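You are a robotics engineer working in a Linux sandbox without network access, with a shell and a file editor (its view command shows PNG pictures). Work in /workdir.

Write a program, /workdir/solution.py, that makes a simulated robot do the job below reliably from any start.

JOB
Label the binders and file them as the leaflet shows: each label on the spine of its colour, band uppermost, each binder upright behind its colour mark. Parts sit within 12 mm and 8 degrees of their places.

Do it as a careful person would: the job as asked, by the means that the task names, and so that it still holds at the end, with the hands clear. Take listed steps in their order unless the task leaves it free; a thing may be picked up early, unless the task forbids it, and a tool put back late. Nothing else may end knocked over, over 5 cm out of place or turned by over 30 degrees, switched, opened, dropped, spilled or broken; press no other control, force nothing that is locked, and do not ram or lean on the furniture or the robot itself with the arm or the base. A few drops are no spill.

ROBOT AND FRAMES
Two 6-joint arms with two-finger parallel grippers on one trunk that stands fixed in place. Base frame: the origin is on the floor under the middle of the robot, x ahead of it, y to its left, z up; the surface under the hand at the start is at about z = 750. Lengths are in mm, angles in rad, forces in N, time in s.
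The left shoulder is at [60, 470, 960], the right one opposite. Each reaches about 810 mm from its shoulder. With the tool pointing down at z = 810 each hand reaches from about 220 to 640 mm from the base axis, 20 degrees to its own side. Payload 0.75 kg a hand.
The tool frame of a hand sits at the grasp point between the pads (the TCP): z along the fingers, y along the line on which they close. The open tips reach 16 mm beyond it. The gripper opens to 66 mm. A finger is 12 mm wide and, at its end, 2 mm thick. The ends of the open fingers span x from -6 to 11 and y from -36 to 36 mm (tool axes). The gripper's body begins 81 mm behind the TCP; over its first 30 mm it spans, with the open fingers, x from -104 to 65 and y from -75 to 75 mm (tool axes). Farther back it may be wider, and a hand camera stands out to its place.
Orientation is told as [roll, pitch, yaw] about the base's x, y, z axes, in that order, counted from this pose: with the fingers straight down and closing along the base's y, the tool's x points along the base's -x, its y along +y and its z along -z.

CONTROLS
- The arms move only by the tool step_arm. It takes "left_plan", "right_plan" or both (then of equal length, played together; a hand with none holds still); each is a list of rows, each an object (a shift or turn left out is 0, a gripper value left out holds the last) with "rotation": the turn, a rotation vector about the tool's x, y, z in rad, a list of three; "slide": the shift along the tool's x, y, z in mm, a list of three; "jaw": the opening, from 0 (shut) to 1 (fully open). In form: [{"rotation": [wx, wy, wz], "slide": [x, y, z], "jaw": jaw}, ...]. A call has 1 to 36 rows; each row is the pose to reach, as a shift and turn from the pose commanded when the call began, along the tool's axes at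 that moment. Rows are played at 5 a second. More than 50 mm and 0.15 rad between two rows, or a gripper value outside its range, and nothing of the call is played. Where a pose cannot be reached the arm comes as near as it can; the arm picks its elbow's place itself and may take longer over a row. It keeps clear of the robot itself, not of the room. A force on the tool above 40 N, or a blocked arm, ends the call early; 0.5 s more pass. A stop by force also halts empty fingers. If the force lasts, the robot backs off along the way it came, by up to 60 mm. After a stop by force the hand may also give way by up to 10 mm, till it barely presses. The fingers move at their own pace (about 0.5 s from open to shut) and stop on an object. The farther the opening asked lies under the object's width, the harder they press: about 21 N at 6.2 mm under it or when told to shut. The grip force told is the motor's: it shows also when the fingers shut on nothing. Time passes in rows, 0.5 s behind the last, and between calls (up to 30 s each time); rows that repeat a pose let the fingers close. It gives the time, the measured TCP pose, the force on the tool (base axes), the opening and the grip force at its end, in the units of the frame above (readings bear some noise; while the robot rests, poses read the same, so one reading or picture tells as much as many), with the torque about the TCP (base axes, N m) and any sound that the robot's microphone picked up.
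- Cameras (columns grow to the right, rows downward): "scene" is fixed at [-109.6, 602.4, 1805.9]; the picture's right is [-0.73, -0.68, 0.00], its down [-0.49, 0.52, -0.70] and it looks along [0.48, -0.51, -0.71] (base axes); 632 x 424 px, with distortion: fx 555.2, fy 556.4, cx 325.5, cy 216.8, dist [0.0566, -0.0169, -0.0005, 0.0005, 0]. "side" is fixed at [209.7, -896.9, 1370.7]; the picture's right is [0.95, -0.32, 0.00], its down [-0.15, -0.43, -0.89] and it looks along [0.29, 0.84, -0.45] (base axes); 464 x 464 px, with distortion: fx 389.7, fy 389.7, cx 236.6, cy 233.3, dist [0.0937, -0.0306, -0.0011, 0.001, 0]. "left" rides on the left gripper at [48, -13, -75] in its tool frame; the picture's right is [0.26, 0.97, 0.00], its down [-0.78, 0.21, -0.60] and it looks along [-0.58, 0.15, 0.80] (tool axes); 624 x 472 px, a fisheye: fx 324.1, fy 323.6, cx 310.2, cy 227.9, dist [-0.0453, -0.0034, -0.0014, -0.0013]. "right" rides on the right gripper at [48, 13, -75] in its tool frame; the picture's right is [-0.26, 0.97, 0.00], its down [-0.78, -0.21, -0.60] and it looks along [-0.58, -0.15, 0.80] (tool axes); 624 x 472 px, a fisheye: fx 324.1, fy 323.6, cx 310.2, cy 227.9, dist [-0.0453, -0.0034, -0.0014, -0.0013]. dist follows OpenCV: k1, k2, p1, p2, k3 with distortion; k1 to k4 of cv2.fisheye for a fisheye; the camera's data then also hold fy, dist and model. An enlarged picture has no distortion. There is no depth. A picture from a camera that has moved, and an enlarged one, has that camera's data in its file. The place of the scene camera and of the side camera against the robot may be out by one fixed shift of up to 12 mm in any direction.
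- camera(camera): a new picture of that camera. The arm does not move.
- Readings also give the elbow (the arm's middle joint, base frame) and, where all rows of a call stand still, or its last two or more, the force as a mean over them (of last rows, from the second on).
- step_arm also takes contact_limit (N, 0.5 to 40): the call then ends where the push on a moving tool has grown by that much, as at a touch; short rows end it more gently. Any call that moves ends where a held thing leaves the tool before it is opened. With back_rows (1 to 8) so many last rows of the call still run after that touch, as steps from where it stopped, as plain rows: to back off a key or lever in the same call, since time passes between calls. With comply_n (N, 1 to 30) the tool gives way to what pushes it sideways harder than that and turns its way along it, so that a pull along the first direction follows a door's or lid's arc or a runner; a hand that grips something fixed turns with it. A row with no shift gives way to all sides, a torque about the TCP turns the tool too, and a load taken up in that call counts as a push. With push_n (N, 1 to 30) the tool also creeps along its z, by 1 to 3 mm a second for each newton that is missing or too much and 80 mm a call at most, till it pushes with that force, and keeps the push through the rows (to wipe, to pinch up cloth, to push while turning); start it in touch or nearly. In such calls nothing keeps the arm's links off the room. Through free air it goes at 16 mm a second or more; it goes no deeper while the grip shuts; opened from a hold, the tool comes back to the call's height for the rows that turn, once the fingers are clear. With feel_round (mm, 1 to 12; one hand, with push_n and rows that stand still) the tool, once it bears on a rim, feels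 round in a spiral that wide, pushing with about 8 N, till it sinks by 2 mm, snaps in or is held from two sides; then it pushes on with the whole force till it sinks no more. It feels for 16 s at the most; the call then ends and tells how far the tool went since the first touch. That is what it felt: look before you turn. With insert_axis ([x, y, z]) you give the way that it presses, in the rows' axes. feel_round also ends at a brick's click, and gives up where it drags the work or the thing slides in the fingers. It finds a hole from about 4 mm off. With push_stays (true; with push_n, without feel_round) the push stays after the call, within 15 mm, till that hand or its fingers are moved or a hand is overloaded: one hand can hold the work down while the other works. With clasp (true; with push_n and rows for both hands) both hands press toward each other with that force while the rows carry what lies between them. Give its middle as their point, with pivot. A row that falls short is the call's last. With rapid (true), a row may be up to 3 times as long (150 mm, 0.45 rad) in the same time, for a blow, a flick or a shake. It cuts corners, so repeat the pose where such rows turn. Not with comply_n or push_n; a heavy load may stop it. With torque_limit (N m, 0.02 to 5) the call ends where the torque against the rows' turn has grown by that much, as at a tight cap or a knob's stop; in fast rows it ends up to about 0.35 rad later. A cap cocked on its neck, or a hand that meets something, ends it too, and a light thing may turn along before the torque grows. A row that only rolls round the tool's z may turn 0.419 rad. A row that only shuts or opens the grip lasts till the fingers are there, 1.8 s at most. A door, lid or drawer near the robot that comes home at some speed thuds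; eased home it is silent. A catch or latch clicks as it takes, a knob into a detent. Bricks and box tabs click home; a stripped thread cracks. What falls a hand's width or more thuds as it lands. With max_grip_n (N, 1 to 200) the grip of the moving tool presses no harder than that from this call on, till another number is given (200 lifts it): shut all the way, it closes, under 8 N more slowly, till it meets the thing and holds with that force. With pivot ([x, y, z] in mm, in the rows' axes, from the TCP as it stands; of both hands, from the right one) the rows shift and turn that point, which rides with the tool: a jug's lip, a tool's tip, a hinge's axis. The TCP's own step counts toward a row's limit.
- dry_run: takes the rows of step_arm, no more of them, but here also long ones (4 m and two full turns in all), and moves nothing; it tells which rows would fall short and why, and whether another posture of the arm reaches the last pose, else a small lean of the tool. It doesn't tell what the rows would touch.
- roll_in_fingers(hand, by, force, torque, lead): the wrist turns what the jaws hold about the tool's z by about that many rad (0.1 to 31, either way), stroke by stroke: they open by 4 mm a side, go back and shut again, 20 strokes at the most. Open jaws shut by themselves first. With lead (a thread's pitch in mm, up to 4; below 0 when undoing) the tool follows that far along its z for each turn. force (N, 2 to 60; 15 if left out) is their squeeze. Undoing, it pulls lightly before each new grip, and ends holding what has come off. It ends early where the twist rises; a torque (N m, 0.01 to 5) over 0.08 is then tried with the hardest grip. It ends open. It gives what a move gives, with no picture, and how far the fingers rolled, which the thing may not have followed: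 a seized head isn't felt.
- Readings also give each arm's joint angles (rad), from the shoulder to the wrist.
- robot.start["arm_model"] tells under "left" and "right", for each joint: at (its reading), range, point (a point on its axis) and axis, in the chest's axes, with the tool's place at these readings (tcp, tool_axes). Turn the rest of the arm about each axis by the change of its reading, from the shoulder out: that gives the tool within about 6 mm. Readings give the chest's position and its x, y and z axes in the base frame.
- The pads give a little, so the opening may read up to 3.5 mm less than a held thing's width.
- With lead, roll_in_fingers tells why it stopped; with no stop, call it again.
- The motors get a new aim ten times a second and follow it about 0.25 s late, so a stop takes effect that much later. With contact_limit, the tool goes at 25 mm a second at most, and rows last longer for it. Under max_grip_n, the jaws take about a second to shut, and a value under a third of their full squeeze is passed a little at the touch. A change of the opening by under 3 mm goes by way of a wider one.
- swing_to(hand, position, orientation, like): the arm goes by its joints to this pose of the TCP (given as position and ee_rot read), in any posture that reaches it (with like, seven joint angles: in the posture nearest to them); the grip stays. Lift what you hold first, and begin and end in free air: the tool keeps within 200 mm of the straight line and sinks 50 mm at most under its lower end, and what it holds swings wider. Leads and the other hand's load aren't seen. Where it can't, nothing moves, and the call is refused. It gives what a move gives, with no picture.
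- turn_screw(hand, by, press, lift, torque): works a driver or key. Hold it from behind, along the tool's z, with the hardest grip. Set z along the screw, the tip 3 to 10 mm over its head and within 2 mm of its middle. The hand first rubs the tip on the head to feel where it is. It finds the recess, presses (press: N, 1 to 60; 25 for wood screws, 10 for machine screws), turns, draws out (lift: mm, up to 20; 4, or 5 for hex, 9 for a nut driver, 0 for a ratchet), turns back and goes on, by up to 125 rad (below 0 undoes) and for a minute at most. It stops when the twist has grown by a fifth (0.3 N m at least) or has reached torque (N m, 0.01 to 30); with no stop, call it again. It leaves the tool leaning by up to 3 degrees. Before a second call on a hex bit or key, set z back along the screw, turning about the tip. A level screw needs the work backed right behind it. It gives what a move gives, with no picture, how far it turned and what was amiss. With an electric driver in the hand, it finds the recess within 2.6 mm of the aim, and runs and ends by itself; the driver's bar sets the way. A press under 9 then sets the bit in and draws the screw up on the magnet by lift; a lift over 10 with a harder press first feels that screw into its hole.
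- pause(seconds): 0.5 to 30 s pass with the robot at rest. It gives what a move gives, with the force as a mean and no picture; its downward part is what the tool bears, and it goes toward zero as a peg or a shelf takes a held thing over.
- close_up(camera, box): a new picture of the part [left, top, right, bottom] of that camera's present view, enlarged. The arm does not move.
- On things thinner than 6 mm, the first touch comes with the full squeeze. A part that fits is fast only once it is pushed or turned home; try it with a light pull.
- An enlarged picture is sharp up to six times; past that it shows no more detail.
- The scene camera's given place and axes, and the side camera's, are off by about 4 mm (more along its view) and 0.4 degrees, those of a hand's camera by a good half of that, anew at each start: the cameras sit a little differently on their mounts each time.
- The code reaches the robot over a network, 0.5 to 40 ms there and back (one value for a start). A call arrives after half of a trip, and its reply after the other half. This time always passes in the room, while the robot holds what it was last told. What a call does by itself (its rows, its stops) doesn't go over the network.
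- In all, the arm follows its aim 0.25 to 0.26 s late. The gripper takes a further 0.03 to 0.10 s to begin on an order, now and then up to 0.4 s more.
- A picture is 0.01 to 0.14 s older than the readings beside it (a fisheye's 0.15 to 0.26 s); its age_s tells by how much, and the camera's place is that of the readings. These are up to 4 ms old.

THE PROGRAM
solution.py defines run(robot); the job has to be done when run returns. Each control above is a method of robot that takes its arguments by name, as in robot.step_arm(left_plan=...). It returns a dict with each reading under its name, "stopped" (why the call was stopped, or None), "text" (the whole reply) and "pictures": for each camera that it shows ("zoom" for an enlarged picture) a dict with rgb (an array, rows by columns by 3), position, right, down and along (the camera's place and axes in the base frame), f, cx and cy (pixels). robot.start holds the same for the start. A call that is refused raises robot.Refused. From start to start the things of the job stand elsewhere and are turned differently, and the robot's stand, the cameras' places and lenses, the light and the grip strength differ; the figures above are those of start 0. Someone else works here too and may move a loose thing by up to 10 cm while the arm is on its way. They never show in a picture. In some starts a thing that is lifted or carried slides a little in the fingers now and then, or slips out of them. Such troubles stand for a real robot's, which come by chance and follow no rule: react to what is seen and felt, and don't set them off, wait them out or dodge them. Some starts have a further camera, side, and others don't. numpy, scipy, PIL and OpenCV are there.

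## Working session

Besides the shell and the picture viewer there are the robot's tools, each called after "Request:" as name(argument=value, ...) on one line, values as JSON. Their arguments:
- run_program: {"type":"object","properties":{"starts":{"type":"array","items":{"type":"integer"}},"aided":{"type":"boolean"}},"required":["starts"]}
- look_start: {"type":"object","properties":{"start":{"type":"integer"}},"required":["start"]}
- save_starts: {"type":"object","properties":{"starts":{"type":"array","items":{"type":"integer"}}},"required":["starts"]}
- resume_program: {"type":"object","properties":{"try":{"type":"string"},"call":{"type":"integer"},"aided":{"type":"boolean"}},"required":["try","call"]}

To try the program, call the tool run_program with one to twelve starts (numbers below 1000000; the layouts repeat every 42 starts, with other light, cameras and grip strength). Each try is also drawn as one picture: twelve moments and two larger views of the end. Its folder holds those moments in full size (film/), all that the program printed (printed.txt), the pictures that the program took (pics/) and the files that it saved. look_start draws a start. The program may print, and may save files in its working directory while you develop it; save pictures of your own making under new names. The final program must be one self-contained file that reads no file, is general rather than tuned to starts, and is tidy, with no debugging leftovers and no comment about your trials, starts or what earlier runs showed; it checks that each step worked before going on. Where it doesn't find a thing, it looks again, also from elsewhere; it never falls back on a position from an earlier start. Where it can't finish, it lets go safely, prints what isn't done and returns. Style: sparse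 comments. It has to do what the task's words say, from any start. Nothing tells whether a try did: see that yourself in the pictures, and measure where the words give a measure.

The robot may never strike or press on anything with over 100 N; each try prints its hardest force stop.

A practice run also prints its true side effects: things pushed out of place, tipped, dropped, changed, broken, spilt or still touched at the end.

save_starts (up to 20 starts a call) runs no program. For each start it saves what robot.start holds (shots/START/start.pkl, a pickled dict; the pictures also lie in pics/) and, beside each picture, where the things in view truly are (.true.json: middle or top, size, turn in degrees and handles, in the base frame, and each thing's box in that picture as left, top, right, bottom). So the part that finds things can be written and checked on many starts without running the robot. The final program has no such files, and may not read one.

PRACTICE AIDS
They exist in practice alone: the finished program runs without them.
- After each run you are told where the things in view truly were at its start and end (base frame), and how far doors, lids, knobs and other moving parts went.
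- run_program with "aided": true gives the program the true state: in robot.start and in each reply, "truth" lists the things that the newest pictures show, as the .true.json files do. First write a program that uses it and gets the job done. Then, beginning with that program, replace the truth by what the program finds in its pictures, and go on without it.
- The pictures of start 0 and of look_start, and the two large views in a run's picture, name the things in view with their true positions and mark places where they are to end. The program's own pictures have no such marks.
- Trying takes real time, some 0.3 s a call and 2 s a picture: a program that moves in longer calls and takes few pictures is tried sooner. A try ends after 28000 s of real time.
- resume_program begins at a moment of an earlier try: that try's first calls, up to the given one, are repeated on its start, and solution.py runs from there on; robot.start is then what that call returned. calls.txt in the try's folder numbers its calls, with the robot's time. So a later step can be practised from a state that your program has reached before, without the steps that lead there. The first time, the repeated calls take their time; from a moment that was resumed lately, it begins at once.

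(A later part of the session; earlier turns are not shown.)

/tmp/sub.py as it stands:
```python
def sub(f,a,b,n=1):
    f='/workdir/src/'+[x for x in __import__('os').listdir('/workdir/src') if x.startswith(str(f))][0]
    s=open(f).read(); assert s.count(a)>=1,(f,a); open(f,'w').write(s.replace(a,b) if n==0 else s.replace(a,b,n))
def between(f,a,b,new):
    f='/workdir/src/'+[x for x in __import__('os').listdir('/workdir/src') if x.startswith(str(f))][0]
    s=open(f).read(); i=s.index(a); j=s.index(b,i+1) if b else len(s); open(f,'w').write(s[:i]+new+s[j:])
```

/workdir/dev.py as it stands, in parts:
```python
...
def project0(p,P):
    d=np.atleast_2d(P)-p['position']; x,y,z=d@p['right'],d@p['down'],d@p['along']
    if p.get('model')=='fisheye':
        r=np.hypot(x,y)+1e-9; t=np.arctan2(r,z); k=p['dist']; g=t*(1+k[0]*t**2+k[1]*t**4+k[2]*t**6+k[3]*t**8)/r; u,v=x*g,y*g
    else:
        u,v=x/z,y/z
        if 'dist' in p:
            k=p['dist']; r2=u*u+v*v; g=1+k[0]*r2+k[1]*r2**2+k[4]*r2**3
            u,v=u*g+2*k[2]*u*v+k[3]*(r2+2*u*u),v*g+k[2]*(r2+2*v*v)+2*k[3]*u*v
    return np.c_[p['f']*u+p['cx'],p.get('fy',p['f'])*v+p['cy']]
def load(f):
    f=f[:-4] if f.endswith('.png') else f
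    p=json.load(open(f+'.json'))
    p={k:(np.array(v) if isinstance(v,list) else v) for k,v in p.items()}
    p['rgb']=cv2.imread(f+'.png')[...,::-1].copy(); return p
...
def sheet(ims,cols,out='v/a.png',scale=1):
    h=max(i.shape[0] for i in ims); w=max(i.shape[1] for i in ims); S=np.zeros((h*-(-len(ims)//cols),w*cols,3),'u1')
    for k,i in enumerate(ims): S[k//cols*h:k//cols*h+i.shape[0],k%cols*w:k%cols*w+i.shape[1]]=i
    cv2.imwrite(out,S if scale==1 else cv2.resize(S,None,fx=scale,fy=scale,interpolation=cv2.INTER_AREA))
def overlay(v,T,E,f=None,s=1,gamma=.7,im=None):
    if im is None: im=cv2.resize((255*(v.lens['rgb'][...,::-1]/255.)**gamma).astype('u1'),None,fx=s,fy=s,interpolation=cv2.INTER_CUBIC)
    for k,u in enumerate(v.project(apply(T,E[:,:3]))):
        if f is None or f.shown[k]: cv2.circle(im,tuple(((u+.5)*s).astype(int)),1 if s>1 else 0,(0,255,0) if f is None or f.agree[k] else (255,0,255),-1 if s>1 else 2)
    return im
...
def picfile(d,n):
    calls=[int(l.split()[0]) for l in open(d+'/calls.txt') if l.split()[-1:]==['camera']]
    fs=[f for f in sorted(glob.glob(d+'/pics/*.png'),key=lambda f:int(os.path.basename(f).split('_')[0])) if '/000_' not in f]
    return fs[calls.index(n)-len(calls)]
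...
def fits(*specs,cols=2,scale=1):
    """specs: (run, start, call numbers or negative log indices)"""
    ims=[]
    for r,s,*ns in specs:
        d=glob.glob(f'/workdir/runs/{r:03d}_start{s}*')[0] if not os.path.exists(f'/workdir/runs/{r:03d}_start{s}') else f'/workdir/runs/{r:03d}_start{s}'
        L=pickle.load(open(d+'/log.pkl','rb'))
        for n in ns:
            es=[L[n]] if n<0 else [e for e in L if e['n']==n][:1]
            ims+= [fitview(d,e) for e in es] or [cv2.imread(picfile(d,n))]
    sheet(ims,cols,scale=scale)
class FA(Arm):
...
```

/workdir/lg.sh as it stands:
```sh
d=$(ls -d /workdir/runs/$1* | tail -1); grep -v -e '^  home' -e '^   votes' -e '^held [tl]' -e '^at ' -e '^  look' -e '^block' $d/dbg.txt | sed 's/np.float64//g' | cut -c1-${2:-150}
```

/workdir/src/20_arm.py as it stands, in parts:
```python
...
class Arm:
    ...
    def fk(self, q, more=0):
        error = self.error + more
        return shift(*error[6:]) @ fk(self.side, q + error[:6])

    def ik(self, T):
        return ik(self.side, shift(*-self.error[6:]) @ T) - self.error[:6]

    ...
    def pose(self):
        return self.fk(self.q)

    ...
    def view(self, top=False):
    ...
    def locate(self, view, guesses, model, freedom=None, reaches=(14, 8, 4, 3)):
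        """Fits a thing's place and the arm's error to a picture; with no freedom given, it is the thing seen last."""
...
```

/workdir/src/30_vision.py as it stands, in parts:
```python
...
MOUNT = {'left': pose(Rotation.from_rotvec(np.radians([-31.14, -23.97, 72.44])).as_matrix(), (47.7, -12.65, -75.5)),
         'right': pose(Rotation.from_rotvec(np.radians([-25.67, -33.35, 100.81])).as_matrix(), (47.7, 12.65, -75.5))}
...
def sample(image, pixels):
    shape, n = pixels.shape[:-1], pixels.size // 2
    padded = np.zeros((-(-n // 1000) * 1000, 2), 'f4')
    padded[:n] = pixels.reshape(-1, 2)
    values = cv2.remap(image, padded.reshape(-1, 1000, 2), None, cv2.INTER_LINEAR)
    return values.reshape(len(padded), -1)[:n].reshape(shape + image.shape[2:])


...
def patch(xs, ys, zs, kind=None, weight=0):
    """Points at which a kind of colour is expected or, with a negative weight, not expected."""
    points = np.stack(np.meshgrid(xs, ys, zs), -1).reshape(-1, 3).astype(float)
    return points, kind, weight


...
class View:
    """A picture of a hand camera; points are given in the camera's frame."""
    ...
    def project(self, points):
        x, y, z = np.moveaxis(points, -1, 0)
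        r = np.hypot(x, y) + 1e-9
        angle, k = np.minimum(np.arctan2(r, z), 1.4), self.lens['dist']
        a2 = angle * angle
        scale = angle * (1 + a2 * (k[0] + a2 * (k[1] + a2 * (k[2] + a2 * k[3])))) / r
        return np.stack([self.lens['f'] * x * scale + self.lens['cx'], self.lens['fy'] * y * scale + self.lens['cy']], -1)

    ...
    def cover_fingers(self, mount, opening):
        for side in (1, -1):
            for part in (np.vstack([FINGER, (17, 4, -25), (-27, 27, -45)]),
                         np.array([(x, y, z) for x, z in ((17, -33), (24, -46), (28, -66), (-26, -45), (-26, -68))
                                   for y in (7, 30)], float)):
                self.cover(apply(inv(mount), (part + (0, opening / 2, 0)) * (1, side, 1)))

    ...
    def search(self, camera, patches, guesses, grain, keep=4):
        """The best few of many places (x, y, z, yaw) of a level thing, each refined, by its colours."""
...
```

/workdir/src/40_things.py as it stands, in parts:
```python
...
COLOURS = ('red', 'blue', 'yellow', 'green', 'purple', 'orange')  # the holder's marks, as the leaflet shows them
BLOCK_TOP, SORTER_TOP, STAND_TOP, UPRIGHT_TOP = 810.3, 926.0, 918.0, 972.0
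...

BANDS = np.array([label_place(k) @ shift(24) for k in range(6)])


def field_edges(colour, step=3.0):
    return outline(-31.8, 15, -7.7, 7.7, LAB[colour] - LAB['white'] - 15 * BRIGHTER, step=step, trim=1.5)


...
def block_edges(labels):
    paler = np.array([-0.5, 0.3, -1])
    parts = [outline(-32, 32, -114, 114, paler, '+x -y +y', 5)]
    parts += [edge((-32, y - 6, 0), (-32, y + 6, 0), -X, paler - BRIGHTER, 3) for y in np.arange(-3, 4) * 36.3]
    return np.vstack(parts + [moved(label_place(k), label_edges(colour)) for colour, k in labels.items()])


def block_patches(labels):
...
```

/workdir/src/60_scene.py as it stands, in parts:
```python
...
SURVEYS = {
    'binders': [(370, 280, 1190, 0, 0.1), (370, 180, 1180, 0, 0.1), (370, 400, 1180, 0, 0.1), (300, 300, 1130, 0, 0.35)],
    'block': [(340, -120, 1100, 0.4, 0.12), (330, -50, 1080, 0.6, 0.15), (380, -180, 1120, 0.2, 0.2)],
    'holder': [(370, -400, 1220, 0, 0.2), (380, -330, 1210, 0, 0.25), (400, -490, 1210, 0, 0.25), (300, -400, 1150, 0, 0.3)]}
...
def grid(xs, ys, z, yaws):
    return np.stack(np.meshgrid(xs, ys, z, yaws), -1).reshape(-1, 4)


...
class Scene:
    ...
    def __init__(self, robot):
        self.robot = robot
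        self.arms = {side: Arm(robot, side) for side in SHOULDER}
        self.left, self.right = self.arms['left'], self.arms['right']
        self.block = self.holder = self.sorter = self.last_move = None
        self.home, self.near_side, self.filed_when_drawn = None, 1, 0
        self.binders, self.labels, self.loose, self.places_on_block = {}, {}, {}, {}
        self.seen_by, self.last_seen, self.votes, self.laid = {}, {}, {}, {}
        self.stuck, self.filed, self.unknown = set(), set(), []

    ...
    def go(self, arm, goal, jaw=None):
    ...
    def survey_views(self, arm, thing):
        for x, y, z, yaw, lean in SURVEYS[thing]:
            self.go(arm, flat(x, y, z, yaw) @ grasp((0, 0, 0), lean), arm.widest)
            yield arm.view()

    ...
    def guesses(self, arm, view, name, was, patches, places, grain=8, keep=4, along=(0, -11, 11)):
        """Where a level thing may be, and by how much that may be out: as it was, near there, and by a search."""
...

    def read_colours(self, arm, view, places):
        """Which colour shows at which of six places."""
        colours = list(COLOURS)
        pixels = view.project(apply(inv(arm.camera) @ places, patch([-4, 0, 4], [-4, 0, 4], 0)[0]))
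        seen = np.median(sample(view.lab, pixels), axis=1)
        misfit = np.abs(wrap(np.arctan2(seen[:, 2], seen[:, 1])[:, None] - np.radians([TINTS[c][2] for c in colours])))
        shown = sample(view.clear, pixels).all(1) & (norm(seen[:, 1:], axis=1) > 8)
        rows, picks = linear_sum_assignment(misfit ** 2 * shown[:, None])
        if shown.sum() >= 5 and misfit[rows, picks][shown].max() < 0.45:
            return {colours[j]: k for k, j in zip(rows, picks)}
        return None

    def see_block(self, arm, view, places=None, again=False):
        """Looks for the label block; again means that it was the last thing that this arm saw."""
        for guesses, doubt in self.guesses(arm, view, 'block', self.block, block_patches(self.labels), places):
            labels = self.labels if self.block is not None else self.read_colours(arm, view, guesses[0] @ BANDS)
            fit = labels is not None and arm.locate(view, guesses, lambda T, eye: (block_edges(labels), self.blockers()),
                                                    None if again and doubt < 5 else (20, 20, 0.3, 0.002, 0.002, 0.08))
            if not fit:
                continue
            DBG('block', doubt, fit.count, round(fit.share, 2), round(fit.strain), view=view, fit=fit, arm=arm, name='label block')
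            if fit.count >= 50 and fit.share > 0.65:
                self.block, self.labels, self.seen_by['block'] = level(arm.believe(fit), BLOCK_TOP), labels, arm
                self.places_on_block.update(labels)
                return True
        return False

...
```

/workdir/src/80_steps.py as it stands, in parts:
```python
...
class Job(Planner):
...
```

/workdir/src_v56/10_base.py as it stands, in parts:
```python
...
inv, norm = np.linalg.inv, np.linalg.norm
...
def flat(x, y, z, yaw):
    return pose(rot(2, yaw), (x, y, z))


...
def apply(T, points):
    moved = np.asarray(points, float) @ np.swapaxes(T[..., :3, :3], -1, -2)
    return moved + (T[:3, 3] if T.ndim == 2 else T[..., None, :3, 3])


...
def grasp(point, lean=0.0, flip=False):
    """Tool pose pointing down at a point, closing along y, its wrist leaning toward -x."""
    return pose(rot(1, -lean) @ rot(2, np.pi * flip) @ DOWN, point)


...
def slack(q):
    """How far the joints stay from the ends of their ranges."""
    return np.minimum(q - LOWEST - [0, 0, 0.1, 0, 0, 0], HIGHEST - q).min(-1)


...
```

```bash
cd /workdir; head -32 runs/059_start76/dbg.txt | sed 's/np.float64//g' | cut -c1-150; echo; awk '/!!!!!/{n++} n>=1&&n<=3{print} n==3{m++} m>22{exit}' runs/059_start73/dbg.txt | grep -v -e '^  home' -e '^held' -e '^block' -e '^pressed' -e '^label' -e '^binder'| sed 's/np.float64//g' | cut -c1-170
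```

```text
mount left [-0.8 -0.3 -4.1] 0.69 
mount right [ 1.1 -1.7 -0.1] 0.64 
!!!!! the label block is not to be seen survey>find_block call 18 
   at l 6.6 [ 299.8  330.3 1080. ]  F [ 5.5 -4.8  2.7] o 66.1 0.1   
   at r 18.2 [ 380.5 -179.7 1120.9]  F [6.3 6.7 4.9] o 66.1 0.0   
mount left [-0.8 -0.3 -4.1] 0.69 
mount right [ 1.1 -1.7 -0.1] 0.62 
!!!!! the label block is not to be seen survey>find_block call 36 
   at l 23.1 [ 300.9  329.2 1079.7]  F [-4.9  4.1 -3.2] o 66.1 0.1   
   at r 34.6 [ 381.2 -180.3 1120.9]  F [7.1 7.  5.1] o 66.1 0.1   
mount left [-0.8 -0.3 -4.2] 0.68 
mount right [ 1.1 -1.7 -0.1] 0.66 
block 21 400 0.96 2 | err [ 13.1 -14.5] -2.2 #51
block 4 415 1.0 3 | err [ 9.9 -1.2] 0.5 #54
error right [ -2.4  -4.9   2.6  -6.6 -38.4 -49.1   0.1  -0.9   0. ] 14.855679587440934 
holder 21 349 349 0.84 1 | err [ 8.9 -5.4] -0.3 #57
holder 9 255 255 0.71 1 | err [31.9 25.5] -0.0 #57
holder 4 402 402 0.8 1 | err [ 9.1 -3.9] -0.6 #60
holder 10 420 420 0.84 1 | err [10.8 -4.1] -0.8 #60
holder 21 371 371 0.74 3 | err [ 6.4 -0.1] -0.9 #60
holder 9 298 298 0.6 2 | err [28.  29.6] -0.8 #60
block 10 414 1.0 2 | err [-0.8 -4. ] -0.8 #63
block 4 415 1.0 1 | err [-0.8 -2.6] -0.5 #66
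error left [-22.9   5.2  -9.5  64.1  16.9 -11.   -0.1   0.   -0.5] 11.74965831498393 
binder red 21 143 0.76 32 69 0 | err [ 1.  -0.9] -0.3 #69
binder blue 21 88 0.75 31 41 0 | err [ 1.3 -1.6] -0.1 #69
binder yellow 21 165 0.88 32 91 0 | err [-0.3 -1.9] -0.0 #69
binder green 21 106 0.77 32 62 0 | err [ 1.  -0.3] -0.4 #69
binder purple 21 152 0.81 32 78 0 | err [-0.3 -0.8] -0.7 #69
binder orange 21 158 0.86 31 85 0 | err [-0.  -0.9] -0.4 #69
===== red 
station 0.7246242266306042 [250. -60.] -95.0 

!!!!! the holder is not where it was step>place_holder>drag_holder call 35 
   at l 48.4 [ 330.8  429.6 1174.1]  F [ 4.3 -1.1  5. ] o 66.0 0.2   
   at r 53.0 [ 446.8 -405.3  852.7]  F [ 1.1 -3.6  6.5] o 24.0 0.0   
holder 4 230 230 0.53 2 | err [80.1  0.5] 1.1 #38
holder 10 230 230 0.53 1 | err [77.   0.3] 0.7 #38
holder 21 359 359 0.81 1 | err [1.3 1. ] 0.5 #38
holder 9 280 280 0.62 1 | err [38.6  0.6] 0.6 #38
holder 4 420 420 0.78 0 | err [1.3 1.5] -0.0 #41
holder 10 441 441 0.8 0 | err [ 0.5 -1.6] -0.0 #41
holder 21 417 417 0.77 0 | err [1.6 2. ] -0.4 #41
holder 9 370 370 0.69 1 | err [40.   1.3] -0.8 #41
station 0.8275983859301106 [280. -60.] -95.0 
at binder l 72.5 [525.9 250.  920.4] e [0.2 1.5 1.7] 0.6 F [2.1 0.  2.8] o 36.0 0.1   
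down l 86.6 [280.7 -59.4 912.5] e [ 0.6 -0.7  0.6] 0.3 F [ 1.1 -2.1  5.2] o 21.5 21.8   
   true ('orange spine label', [509.0, -72.0, 810.0], -102.0, 0) ('orange binder', [282.0, -60.0, 834.0], 175.0, 90) 
at label r 105.5 [490.  -65.8 821.5] e [ 0.3  1.2 -0.1] 0.3 F [ 6.1  7.1 -0.2] o 30.0 0.0   
over spine r 116.8 [280.7 -74.6 941. ] e [0.9 0.4 0.2] 0.2 F [0.9 1.  2.5] o 17.5 6.6   
   true ('orange spine label', [280.0, -97.0, 918.0], 175.0, 0) ('orange binder', [283.0, -60.0, 834.0], 175.0, 90) 
stand [ 370. -152.  972.] 100.0 
at binder r 152.4 [ 273.  -155.8  885. ] e [-0.6 -0.2  0.2] 0.3 F [-3.5 -2.6  2.9] o 40.5 0.1   
down r 177.2 [ 380.1 -200.4  959. ] e [1.2 1.8 0.8] 0.5 F [ 0.8 -0.1  5.4] o 21.5 22.1   
upright orange 4 230 0.78 1 [ 368.4 -148.3]  #129
   true ('orange spine label', [384.0, -230.0, 898.0], 10.0, 90) ('orange binder', [370.0, -147.0, 861.0], 10.0, 0) 
filing 0.3129562792602887 34.14570600599758 -30.0 [(-98, 92), (-80, 48)] 
upright orange 4 153 0.93 0 [ 368.7 -147. ]  #132
at binder r 190.7 [ 374.2 -181.2  961.9] e [-0.4 -0.6 -0.6] 0.2 F [6.6 9.9 0.6] o 39.5 0.1   
holder 4 239 239 0.81 0 | err [0.3 1. ] 0.2 #141
holder 10 258 258 0.86 2 | err [1.3 7. ] 0.0 #141
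holder 21 243 243 0.81 0 | err [-0.6  0.3] 0.2 #141
holder 9 213 213 0.59 0 | err [35.9 -0.9] 0.2 #141
holder glimpse 19 0.95 0 | err [0.2 0.8] 0.1 #144
holder glimpse 21 0.68 0 | err [0.3 0.7] 0.2 #147
   true ('orange binder', [585.0, -508.0, 959.0], -2.0, 3) ('binder holder', [496.0, -403.0, 845.0], -2.0, 0) 
entering r 214.8 [ 588.  -437.6 1022.8] e [0.3 0.2 1.8] 0.1 F [ 4.6  1.  -3.7] o 21.5 22.3   
!!!!! something is in the way of the right hand enter>creep call 161 
   at l 95.2 [ 331.9  428.7 1170.8]  F [ 4.3 -1.7  4. ] o 43.5 0.1   
   at r 219.4 [ 582.3 -537.9 1068.2]  F [-14.6  -0.1  -7.5] o 21.5 21.8   
holder 4 165 165 0.84 0 | err [0.7 0.9] 0.3 #164
holder 10 169 169 0.86 0 | err [1.6 0.6] 0.6 #164
holder 21 89 89 0.52 0 | err [ 2.5 50.1] 1.7 #164
holder 9 151 151 0.7 0 | err [38.1 -0.3] 0.6 #164
!!!!! the right arm does not reach there step>file>home_in>go call 164 
   at l 95.2 [ 331.9  428.7 1170.8]  F [ 4.3 -1.7  4. ] o 43.5 0.1   
   at r 224.2 [ 581.8 -569.7 1183.3]  F [-12.9  -0.3  -9.5] o 21.5 22.1   
down r 236.6 [ 463.8 -253.7  974.5] e [2.  0.8 1.5] 0.4 F [1.7 0.3 3.7] o 21.5 22.2   
upright orange 4 227 0.89 1 [ 424.4 -261.1]  #177
   true ('orange spine label', [509.0, -245.0, 898.0], 102.0, 90) ('orange binder', [426.0, -262.0, 861.0], 102.0, 0) 
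filing 0.3382631644857984 34.14570600599758 -30.0 [(-98, 92), (-80, 48)] 
upright orange 4 155 0.96 1 [ 423.6 -262.1]  #180
at binder r 250.2 [ 455.7 -255.7  961.8] e [-1.4 -0.3 -0.6] 0.5 F [-4.  -1.8  1. ] o 40.0 0.0   
holder 4 182 182 0.76 1 | err [1.7 0.9] 0.1 #189
holder 10 193 193 0.8 1 | err [2.8 3.3] -0.3 #189
holder 21 177 177 0.73 0 | err [-0.9 -1.1] 0.4 #189
holder 9 113 113 0.66 1 | err [-35.9   3.6] -1.3 #189
holder glimpse 21 0.95 0 | err [1.5 0.6] 0.1 #192
   true ('orange binder', [587.0, -500.0, 955.0], -1.0, 1) ('binder holder', [496.0, -403.0, 845.0], -2.0, 0) 
entering r 275.9 [ 588.  -435.8 1021. ] e [-1.1 -1.3  4.9] 0.4 F [-15.6  -4.5  -6.8] o 21.5 21.9   
down r 279.4 [ 588.4 -435.7  970.2] e [-0.6  1.8  3.1] 0.4 F [13.8  5.4  4.7] o 21.5 22.0   
holder glimpse 125 0.71 1 | err [2.8 1.9] -0.2 #211
```

```bash
cd /workdir; grep camera runs/059_start76/calls.txt | head -14 | tr '\n' ';'; python3 - <<'E'
exec(open('dev.py').read())
d='runs/059_start76'
calls=[int(l.split()[0]) for l in open(d+'/calls.txt') if l.split()[-1:]==['camera']]
sheet([cv2.imread(picfile(d,n)) for n in calls[2:5]+calls[12:15]],3)
E
```

```text
5 6.6 s camera;9 10.6 s camera;12 13.4 s camera;15 15.6 s camera;18 18.2 s camera;23 23.1 s camera;27 27.0 s camera;30 29.7 s camera;33 32.0 s camera;36 34.6 s camera;41 39.6 s camera;45 43.5 s camera;48 46.2 s camera;51 48.4 s camera;
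```

View /workdir/v/a.png

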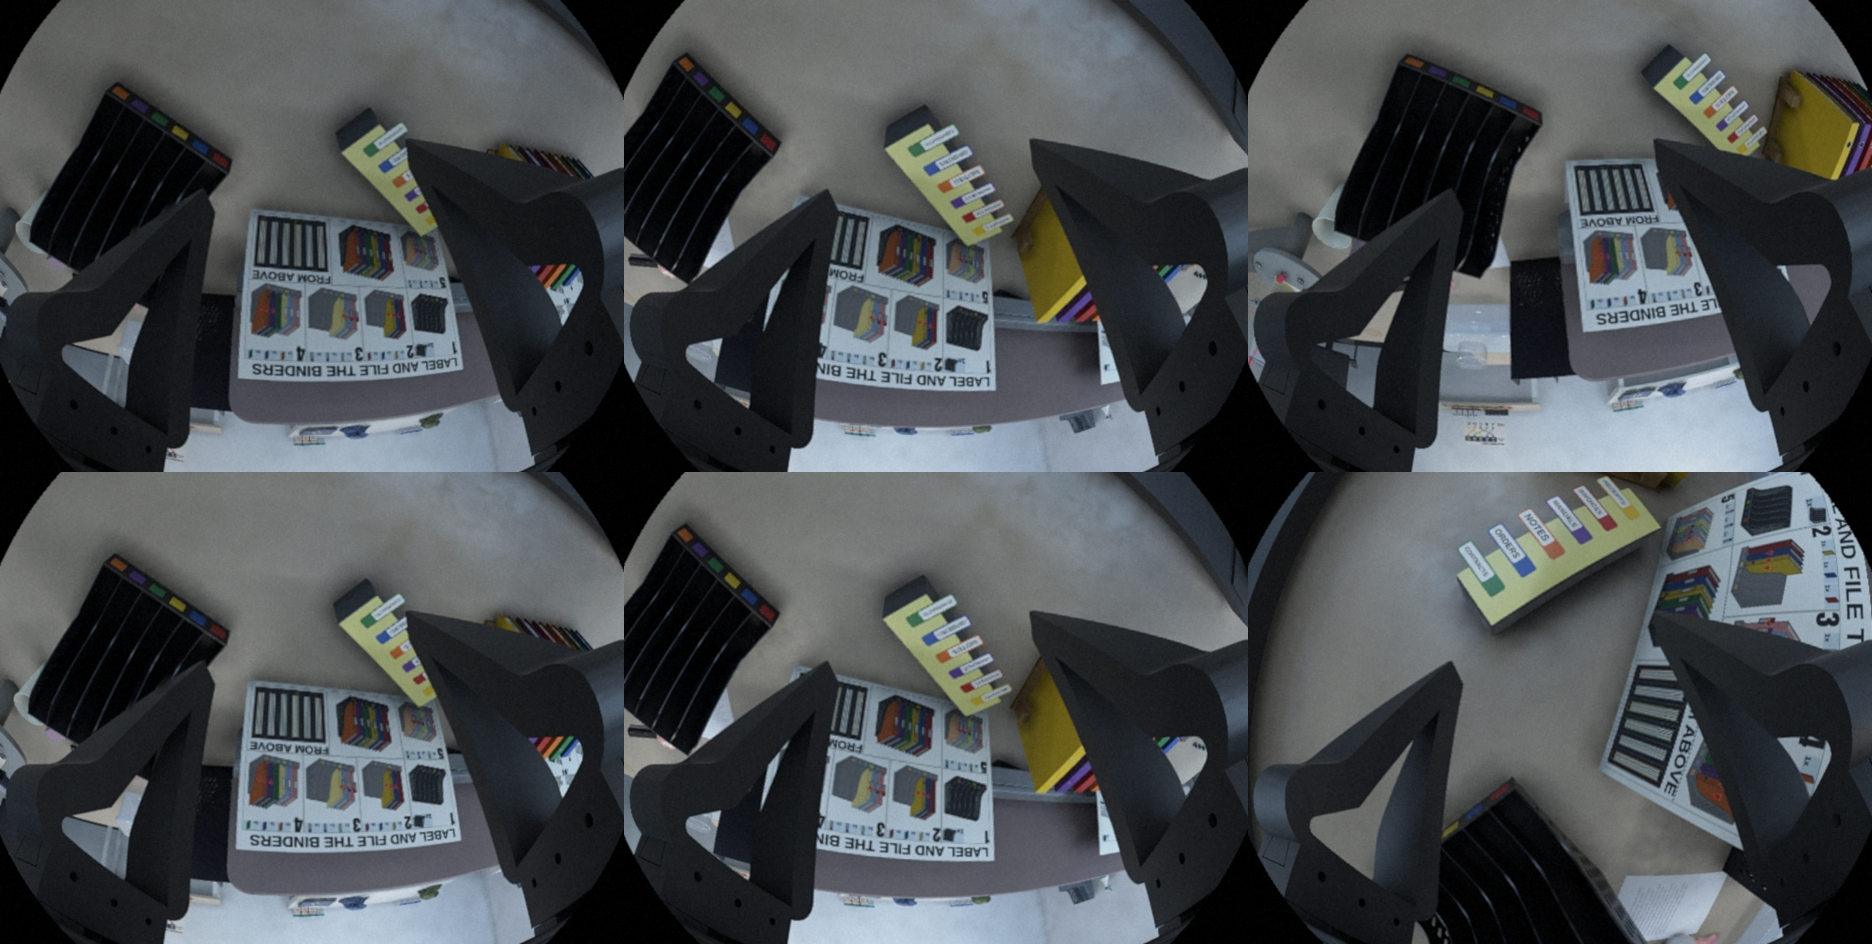

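```bash
cd /workdir; cat > /tmp/blk.py <<'E'
import sys,os; os.chdir('/workdir')
exec(open('dev.py').read())
d='runs/059_start76'; e0=pickle.load(open(d+'/log.pkl','rb'))[0]
ims=[]
for n in (12,15,18,33,36,51):
    p=load(picfile(d,n)); v=View(p); v.cover_fingers(e0['mount'],66)
    cam=pose(np.array([p['right'],p['down'],p['along']]).T,p['position'])
    places = grid(np.arange(300, 690, 8), np.arange(-300, 200, 8), BLOCK_TOP, np.arange(-1.0, 1.01, 0.08))
    found=v.search(cam,block_patches({}),places,8,4); eye=cam[:3,3]
    G=[flat(*eye + (place[:3] - eye) * (places[0, 2] - eye[2]) / (place[2] - eye[2]), place[3]) for place in found]
    print(n,np.round(found[:2],2).tolist())
    for g in (G[0],flat(*found[0])):
        pixels = v.project(apply(inv(cam) @ g@BANDS, patch([-4, 0, 4], [-4, 0, 4], 0)[0]))
        seen = np.median(sample(v.lab, pixels), axis=1)
        print('   ',np.degrees(np.arctan2(seen[:,2],seen[:,1])).round()%360,norm(seen[:,1:],axis=1).round(),sample(v.clear,pixels).all(1)*1)
    ims.append(overlay(v,inv(cam)@G[0],block_edges({c:k for k,c in enumerate(COLOURS)}),s=2)[60:560,480:1100])
sheet(ims,3)
E
python3 /tmp/blk.py
```

```text
12 [[530.91, 60.76, 804.5, -0.6], [514.92, 28.55, 802.64, -0.67]]
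    [152. 285.  56. 302.  60. 160.] [22. 34. 33. 23. 15.  1.] [1 1 1 0 0 0]
    [152. 284.  56. 301.  59. 126.] [22. 31. 33. 25. 15.  2.] [1 1 1 0 0 0]
15 [[536.38, 57.22, 795.5, -0.65], [550.02, 84.69, 802.82, -0.61]]
    [138. 277.  61. 303.  31.  98.] [23. 21. 33. 32. 32. 44.] [1 1 1 1 1 1]
    [146. 278.  61. 303.  30.  98.] [24. 23. 33. 32. 32. 45.] [1 1 1 1 1 1]
18 [[534.49, 67.88, 794.33, -0.62], [510.22, 35.27, 803.0, -0.59]]
    [144. 284.  57. 302.  49. 104.] [23. 34. 35. 28. 15. 29.] [1 1 1 1 1 0]
    [154. 285.  56. 302.  28. 102.] [24. 37. 35. 32. 24. 29.] [1 1 1 1 1 1]
33 [[536.59, 56.25, 796.07, -0.64], [553.85, 80.56, 802.76, -0.66]]
    [125. 243.  67. 302.  31.  98.] [24.  8. 31. 29. 32. 46.] [1 1 1 1 1 1]
    [143. 277.  66. 303.  30.  98.] [24. 21. 31. 28. 33. 47.] [1 1 1 1 1 1]
36 [[532.84, 65.92, 798.48, -0.62], [509.3, 34.86, 803.95, -0.59]]
    [141. 283.  57. 300.  55. 106.] [25. 33. 36. 31. 16. 30.] [1 1 1 1 1 0]
    [154. 286.  56. 300.  39. 102.] [25. 38. 36. 31. 20. 32.] [1 1 1 1 1 0]
51 [[536.83, 56.72, 795.83, -0.65], [553.72, 81.7, 802.36, -0.67]]
    [132. 268.  64. 303.  32.  98.] [24. 15. 32. 30. 31. 45.] [1 1 1 1 1 1]
    [143. 276.  64. 303.  31.  98.] [24. 21. 32. 30. 32. 46.] [1 1 1 1 1 1]
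```

View /workdir/v/a.png

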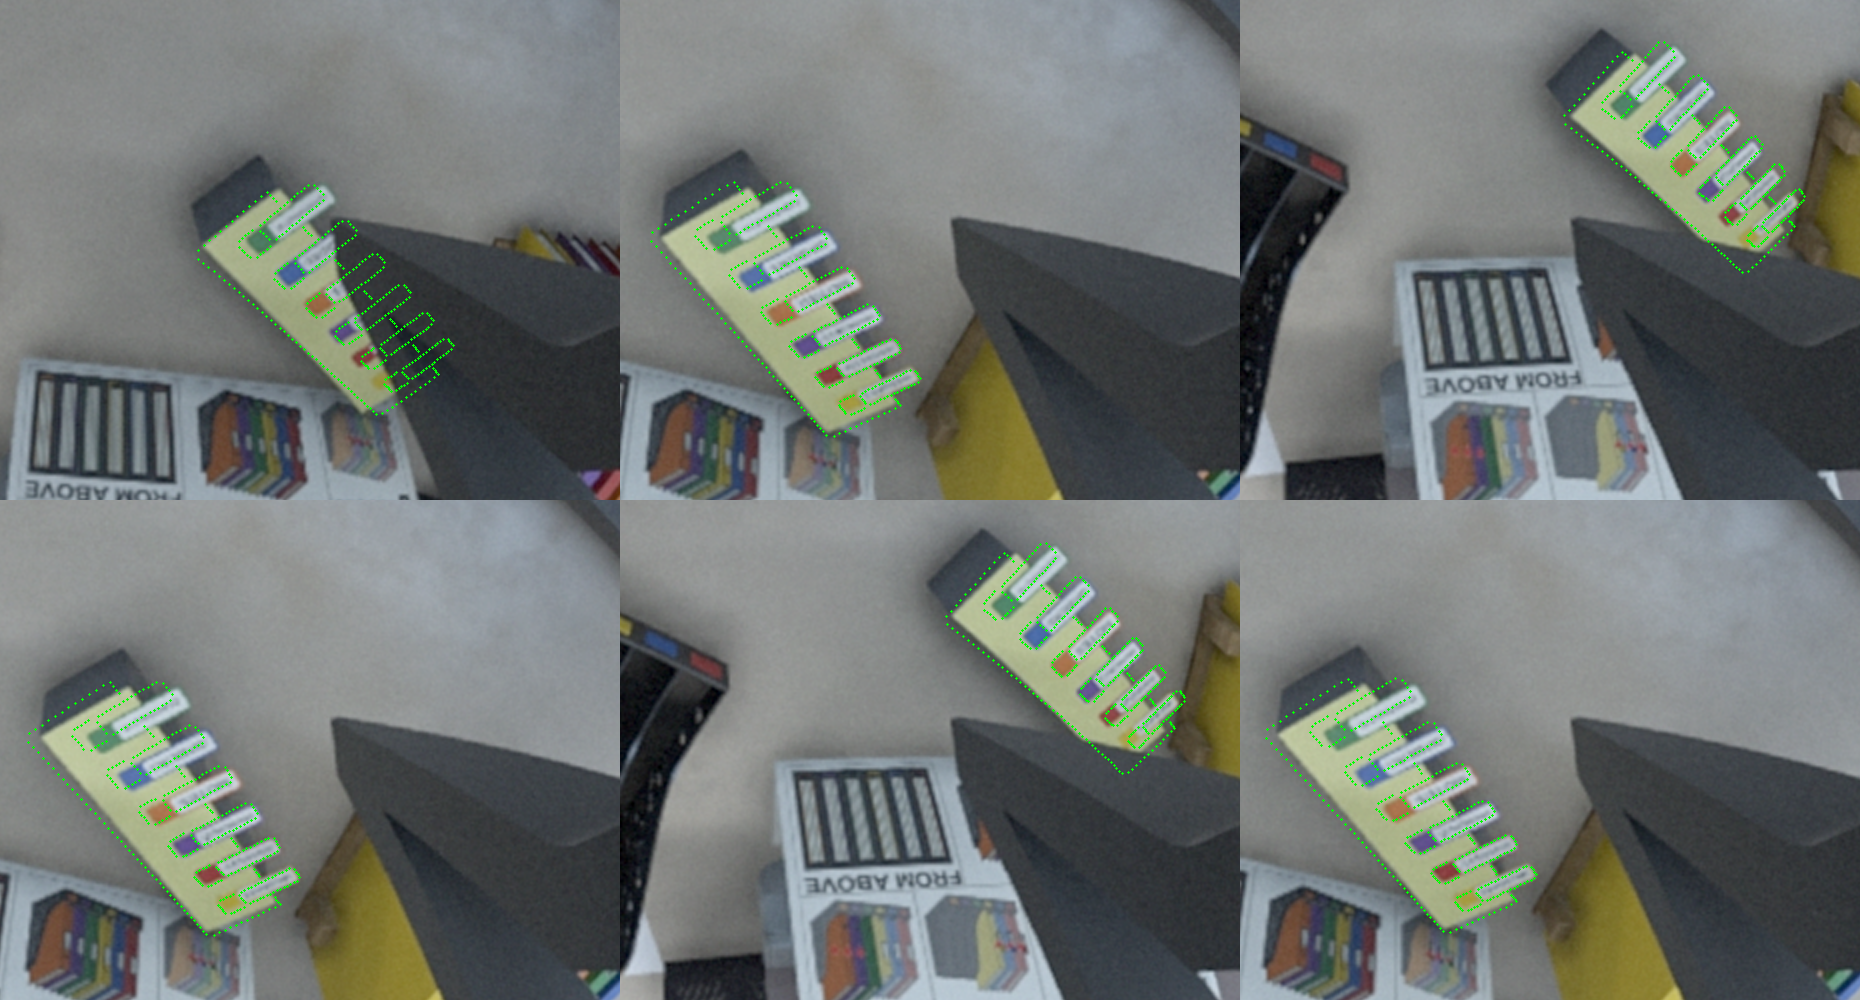

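```bash
cd /workdir; python3 - <<'E'
exec(open('/tmp/sub.py').read())
between(60,"    def read_colours","        seen = np.median",'''    def read_colours(self, arm, view, guesses):
        """Which colour shows at which of the block's six places."""
        fit = arm.locate(view, guesses, lambda T, eye: (block_edges({}), ()), BLOCK_FREEDOM)
        if fit is None:
            return None
        bands = inv(arm.fk(arm.q, fit.x[:9]) @ arm.mount) @ fit.place @ BANDS
        pixels = view.project(apply(bands, patch([-4, 0, 4], [-4, 0, 4], 0)[0]))
''')
sub(60,"for c in colours])))","for c in COLOURS])))")
sub(60,"{colours[j]: k","{COLOURS[j]: k")
sub(60,"self.read_colours(arm, view, guesses[0] @ BANDS)","self.read_colours(arm, view, guesses)")
sub(60,"else (20, 20, 0.3, 0.002, 0.002, 0.08))","else BLOCK_FREEDOM)")
sub(40,"def field_edges","BLOCK_FREEDOM = (20, 20, 0.3, 0.002, 0.002, 0.08)\n\n\ndef field_edges")
sub(40,"for k in range(6)])\n\n\nBLOCK_FREEDOM","for k in range(6)])\nBLOCK_FREEDOM")
sub(60,"""        for x, y, z, yaw, lean in SURVEYS[thing]:
            self.go(arm, flat(x, y, z, yaw) @ grasp((0, 0, 0), lean), arm.widest)
""","""        \"\"\"Pictures of the part of the table where a thing belongs; from other places each time.\"\"\"
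        self.surveyed.append(thing)
        repeats = self.surveyed.count(thing) - 1
        aside = np.random.default_rng(repeats).uniform(-1, 1, 4) * (25, 45, 10, 0.25) * (repeats > 0)
        for *place, lean in SURVEYS[thing]:
            self.go(arm, flat(*place + aside) @ grasp((0, 0, 0), lean), arm.widest)
""")
sub(60,"self.stuck, self.filed, self.unknown = set(), set(), []","self.stuck, self.filed, self.unknown, self.surveyed = set(), set(), [], []")
sub(60,"(380, -180, 1120, 0.2, 0.2)],","(380, -180, 1120, 0.2, 0.2),\n              (400, -10, 1080, 0.6, 0.15)],")
E
cat > /tmp/blk.py <<'E'
import sys,os; os.chdir('/workdir')
exec(open('dev.py').read())
DBG=lambda *a,**k: res.append(a[2:4])
ok=tot=0
for d in sorted(glob.glob('runs/05[45689]_*')):
    e0=pickle.load(open(d+'/log.pkl','rb'))[0]
    calls=[int(l.split()[0]) for l in open(d+'/calls.txt') if l.split()[-1:]==['camera']]
    line=[]
    for n in [c for c in calls if 9<c<=e0['n'] and c not in (23,27,41,45)]:
        p=load(picfile(d,n)); v=View(p); v.cover_fingers(e0['mount'],66)
        cam=pose(np.array([p['right'],p['down'],p['along']]).T,p['position'])
        A=FA(e0); A.q=ik('right',cam@inv(MOUNT['right'])) if n!=e0['n'] else e0['q']; J=Job.__new__(Job); J.block=None; J.binders={}; J.filed=set(); J.labels={}; J.seen_by={}; J.places_on_block={}
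        places = grid(np.arange(300, 690, 8), np.arange(-300, 200, 8), BLOCK_TOP, np.arange(-1.0, 1.01, 0.08)); res=[]
        r=J.see_block(A,v,places); line.append((n,int(r),''.join(c[0] for c in sorted(J.labels,key=J.labels.get)),*[(a,float(b)) for a,b in res]))
    print(d[5:],*line)
for thing in SURVEYS:
    side='left' if thing=='binders' else 'right'
    for rep in range(6):
        aside = np.random.default_rng(rep).uniform(-1, 1, 4) * (25, 45, 10, 0.25) * (rep > 0)
        print(thing,rep,[round(float(slack(ik(side,flat(*place + aside) @ grasp((0, 0, 0), lean)))),2) for *place,lean in SURVEYS[thing]],end='; ')
E
python3 /tmp/blk.py
```

```text
054_start50 (12, 1, 'gbopry', (377, 0.98))
054_start51 (12, 1, 'gbopry', (411, 1.0)) (15, 1, 'gbopry', (413, 1.0))
054_start53 (12, 1, 'gbopry', (414, 1.0))
054_start54 (12, 0, '') (15, 1, 'gbopry', (415, 1.0))
054_start70 (11, 0, '') (15, 0, '') (18, 0, '') (21, 1, 'gbopry', (370, 0.99))
055_start54 (12, 0, '') (15, 1, 'gbopry', (415, 1.0))
055_start56 (12, 1, 'gbopry', (401, 0.99)) (15, 1, 'gbopry', (352, 0.99))
055_start57 (12, 1, 'gbopry', (372, 0.92)) (15, 1, 'gbopry', (403, 0.97))
055_start65 (12, 0, '') (15, 1, 'gbopry', (406, 0.98))
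055_start80 (12, 0, '') (15, 1, 'gbopry', (401, 1.0))
056_start54 (12, 0, '') (15, 1, 'gbopry', (415, 1.0))
056_start59 (11, 0, '') (15, 1, 'gbopry', (387, 0.93)) (18, 0, '') (21, 1, 'gbopry', (414, 1.0))
056_start60 (12, 0, '') (15, 0, '')
056_start61 (12, 0, '') (15, 1, 'gbopry', (415, 1.0))
056_start63 (12, 0, '') (15, 1, 'gbopry', (412, 0.99))
058_start64 (12, 0, '') (15, 1, 'gbopry', (399, 0.96))
058_start66 (12, 1, 'gbopry', (415, 1.0)) (15, 1, 'gbopry', (410, 1.0))
058_start68 (11, 0, '') (15, 1, 'gbopry', (411, 0.99)) (18, 1, 'gbopry', (411, 1.0)) (21, 1, 'gbopry', (407, 1.0))
058_start69 (11, 0, '') (15, 1, 'gbopry', (383, 0.92)) (18, 1, 'gbopry', (397, 0.96)) (21, 0, '') (24, 1, 'gbopry', (374, 0.99))
058_start71 (12, 1, 'gbopry', (386, 0.97)) (15, 0, '') (18, 1, 'gbopry', (415, 1.0))
059_start72 (12, 1, 'gbopry', (386, 0.97)) (15, 1, 'gbopry', (411, 0.99))
059_start73 (12, 1, 'gbopry', (412, 0.99))
059_start74 (12, 1, 'gbopry', (413, 1.0))
059_start75 (12, 1, 'gbopry', (399, 0.96)) (15, 0, '')
059_start76 (12, 0, '') (15, 1, 'gbopry', (402, 0.97)) (18, 1, 'gbopry', (361, 0.95)) (30, 0, '') (33, 1, 'gbopry', (399, 0.96)) (36, 1, 'gbopry', (357, 0.94)) (48, 0, '') (51, 1, 'gbopry', (400, 0.96))
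binders 0 [0.25, 0.16, 0.34, 0.69]; binders 1 [0.29, 0.25, 0.36, 0.67]; binders 2 [0.23, 0.12, 0.32, 0.7]; binders 3 [0.22, 0.1, 0.31, 0.63]; binders 4 [0.2, 0.04, 0.29, 0.73]; binders 5 [0.26, 0.2, 0.34, 0.74]; block 0 [0.52, 0.53, 0.56, -0.27]; block 1 [0.49, 0.31, 0.57, -0.44]; block 2 [0.51, 0.54, 0.54, -0.18]; block 3 [0.55, 0.58, 0.58, -0.08]; block 4 [0.43, 0.39, 0.47, -0.4]; block 5 [0.43, 0.24, 0.49, -0.47]; holder 0 [0.3, 0.37, 0.4, 0.61]; holder 1 [0.33, 0.4, 0.42, 0.65]; holder 2 [0.26, 0.32, 0.37, 0.55]; holder 3 [0.28, 0.36, 0.37, 0.57]; holder 4 [0.23, 0.28, 0.34, 0.57]; holder 5 [0.27, 0.32, 0.39, 0.6]; 
```

```bash
cd /workdir; python3 - <<'E'
exec(open('/tmp/sub.py').read())
sub(60,",\n              (400, -10, 1080, 0.6, 0.15)],","],")
E
head -5 runs/056_start60/dbg.txt | cut -c1-100; cat > /tmp/blk2.py <<'E'
import sys,os; os.chdir('/workdir')
exec(open('dev.py').read())
ims=[]
for d,n in (('056_start60',12),('056_start60',15),('056_start60',18),('059_start75',15),('058_start71',15),('054_start70',15),('054_start70',18),('056_start59',18)):
    d='runs/'+d; e0=pickle.load(open(d+'/log.pkl','rb'))[0]
    p=load(picfile(d,n)); v=View(p); v.cover_fingers(e0['mount'],66)
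    cam=pose(np.array([p['right'],p['down'],p['along']]).T,p['position'])
    A=FA(e0); A.q=ik('right',cam@inv(MOUNT['right'])) if n!=e0['n'] else e0['q']; J=Job.__new__(Job); J.seen_by={}
    places = grid(np.arange(300, 690, 8), np.arange(-300, 200, 8), BLOCK_TOP, np.arange(-1.0, 1.01, 0.08))
    G,_=next(J.guesses(A,v,'block',None,block_patches({}),places))
    f=A.locate(v, G, lambda T, eye: (block_edges({}), ()), BLOCK_FREEDOM)
    T=inv(A.fk(A.q, f.x[:9]) @ A.mount) @ f.place
    pixels = v.project(apply(T@BANDS, patch([-4, 0, 4], [-4, 0, 4], 0)[0]))
    seen = np.median(sample(v.lab, pixels), axis=1)
    print(d,n,f.count,round(f.share,2),np.degrees(np.arctan2(seen[:,2],seen[:,1])).round()%360,norm(seen[:,1:],axis=1).round(),sample(v.clear,pixels).all(1)*1)
    ims.append(overlay(v,T,f.edges,f)[:330,100:570])
sheet(ims,4)
E
python3 /tmp/blk2.py
```

```text
mount left [ 0.1 -0.6 -4. ] 0.83 
mount right [ 1.3 -0.4  0.6] 0.61 
mount right [ 1.2 -0.4  0.5] 0.8 
block 21 361 0.98 0 | err [1.6 0.4] -0.2 #15
block 4 415 1.0 0 | err [0.5 1. ] -0.3 #18
runs/056_start60 12 33 0.34 [ 95.  95.  95.  96.  96. 100.] [40. 41. 42. 42. 43. 62.] [1 1 1 1 1 1]
runs/056_start60 15 76 1.0 [152. 281.  59. 303.  23. 100.] [30. 26. 44. 49. 37. 56.] [0 0 1 1 1 1]
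runs/056_start60 18 97 1.0 [157. 287.  54. 300.  12. 101.] [30. 49. 38. 48. 31. 47.] [1 1 1 1 1 1]
runs/059_start75 15 76 1.0 [153. 285.  57. 304.  28.  97.] [31. 43. 45. 42. 39. 52.] [1 1 1 1 0 0]
runs/058_start71 15 0 0.0 [274. 261. 258. 259. 259. 262.] [2. 6. 7. 2. 4. 4.] [0 0 0 0 0 0]
runs/054_start70 15 70 1.0 [151. 282.  62. 301.  37. 232.] [29. 35. 41. 34. 33.  1.] [1 1 1 1 0 0]
runs/054_start70 18 68 1.0 [151. 285. 239. 282.  24.  97.] [27. 40.  1.  6. 35. 52.] [1 1 0 0 0 1]
runs/056_start59 18 65 1.0 [147. 283.  57. 306.  32. 172.] [32. 37. 48. 38. 39.  1.] [1 1 1 1 0 0]
```

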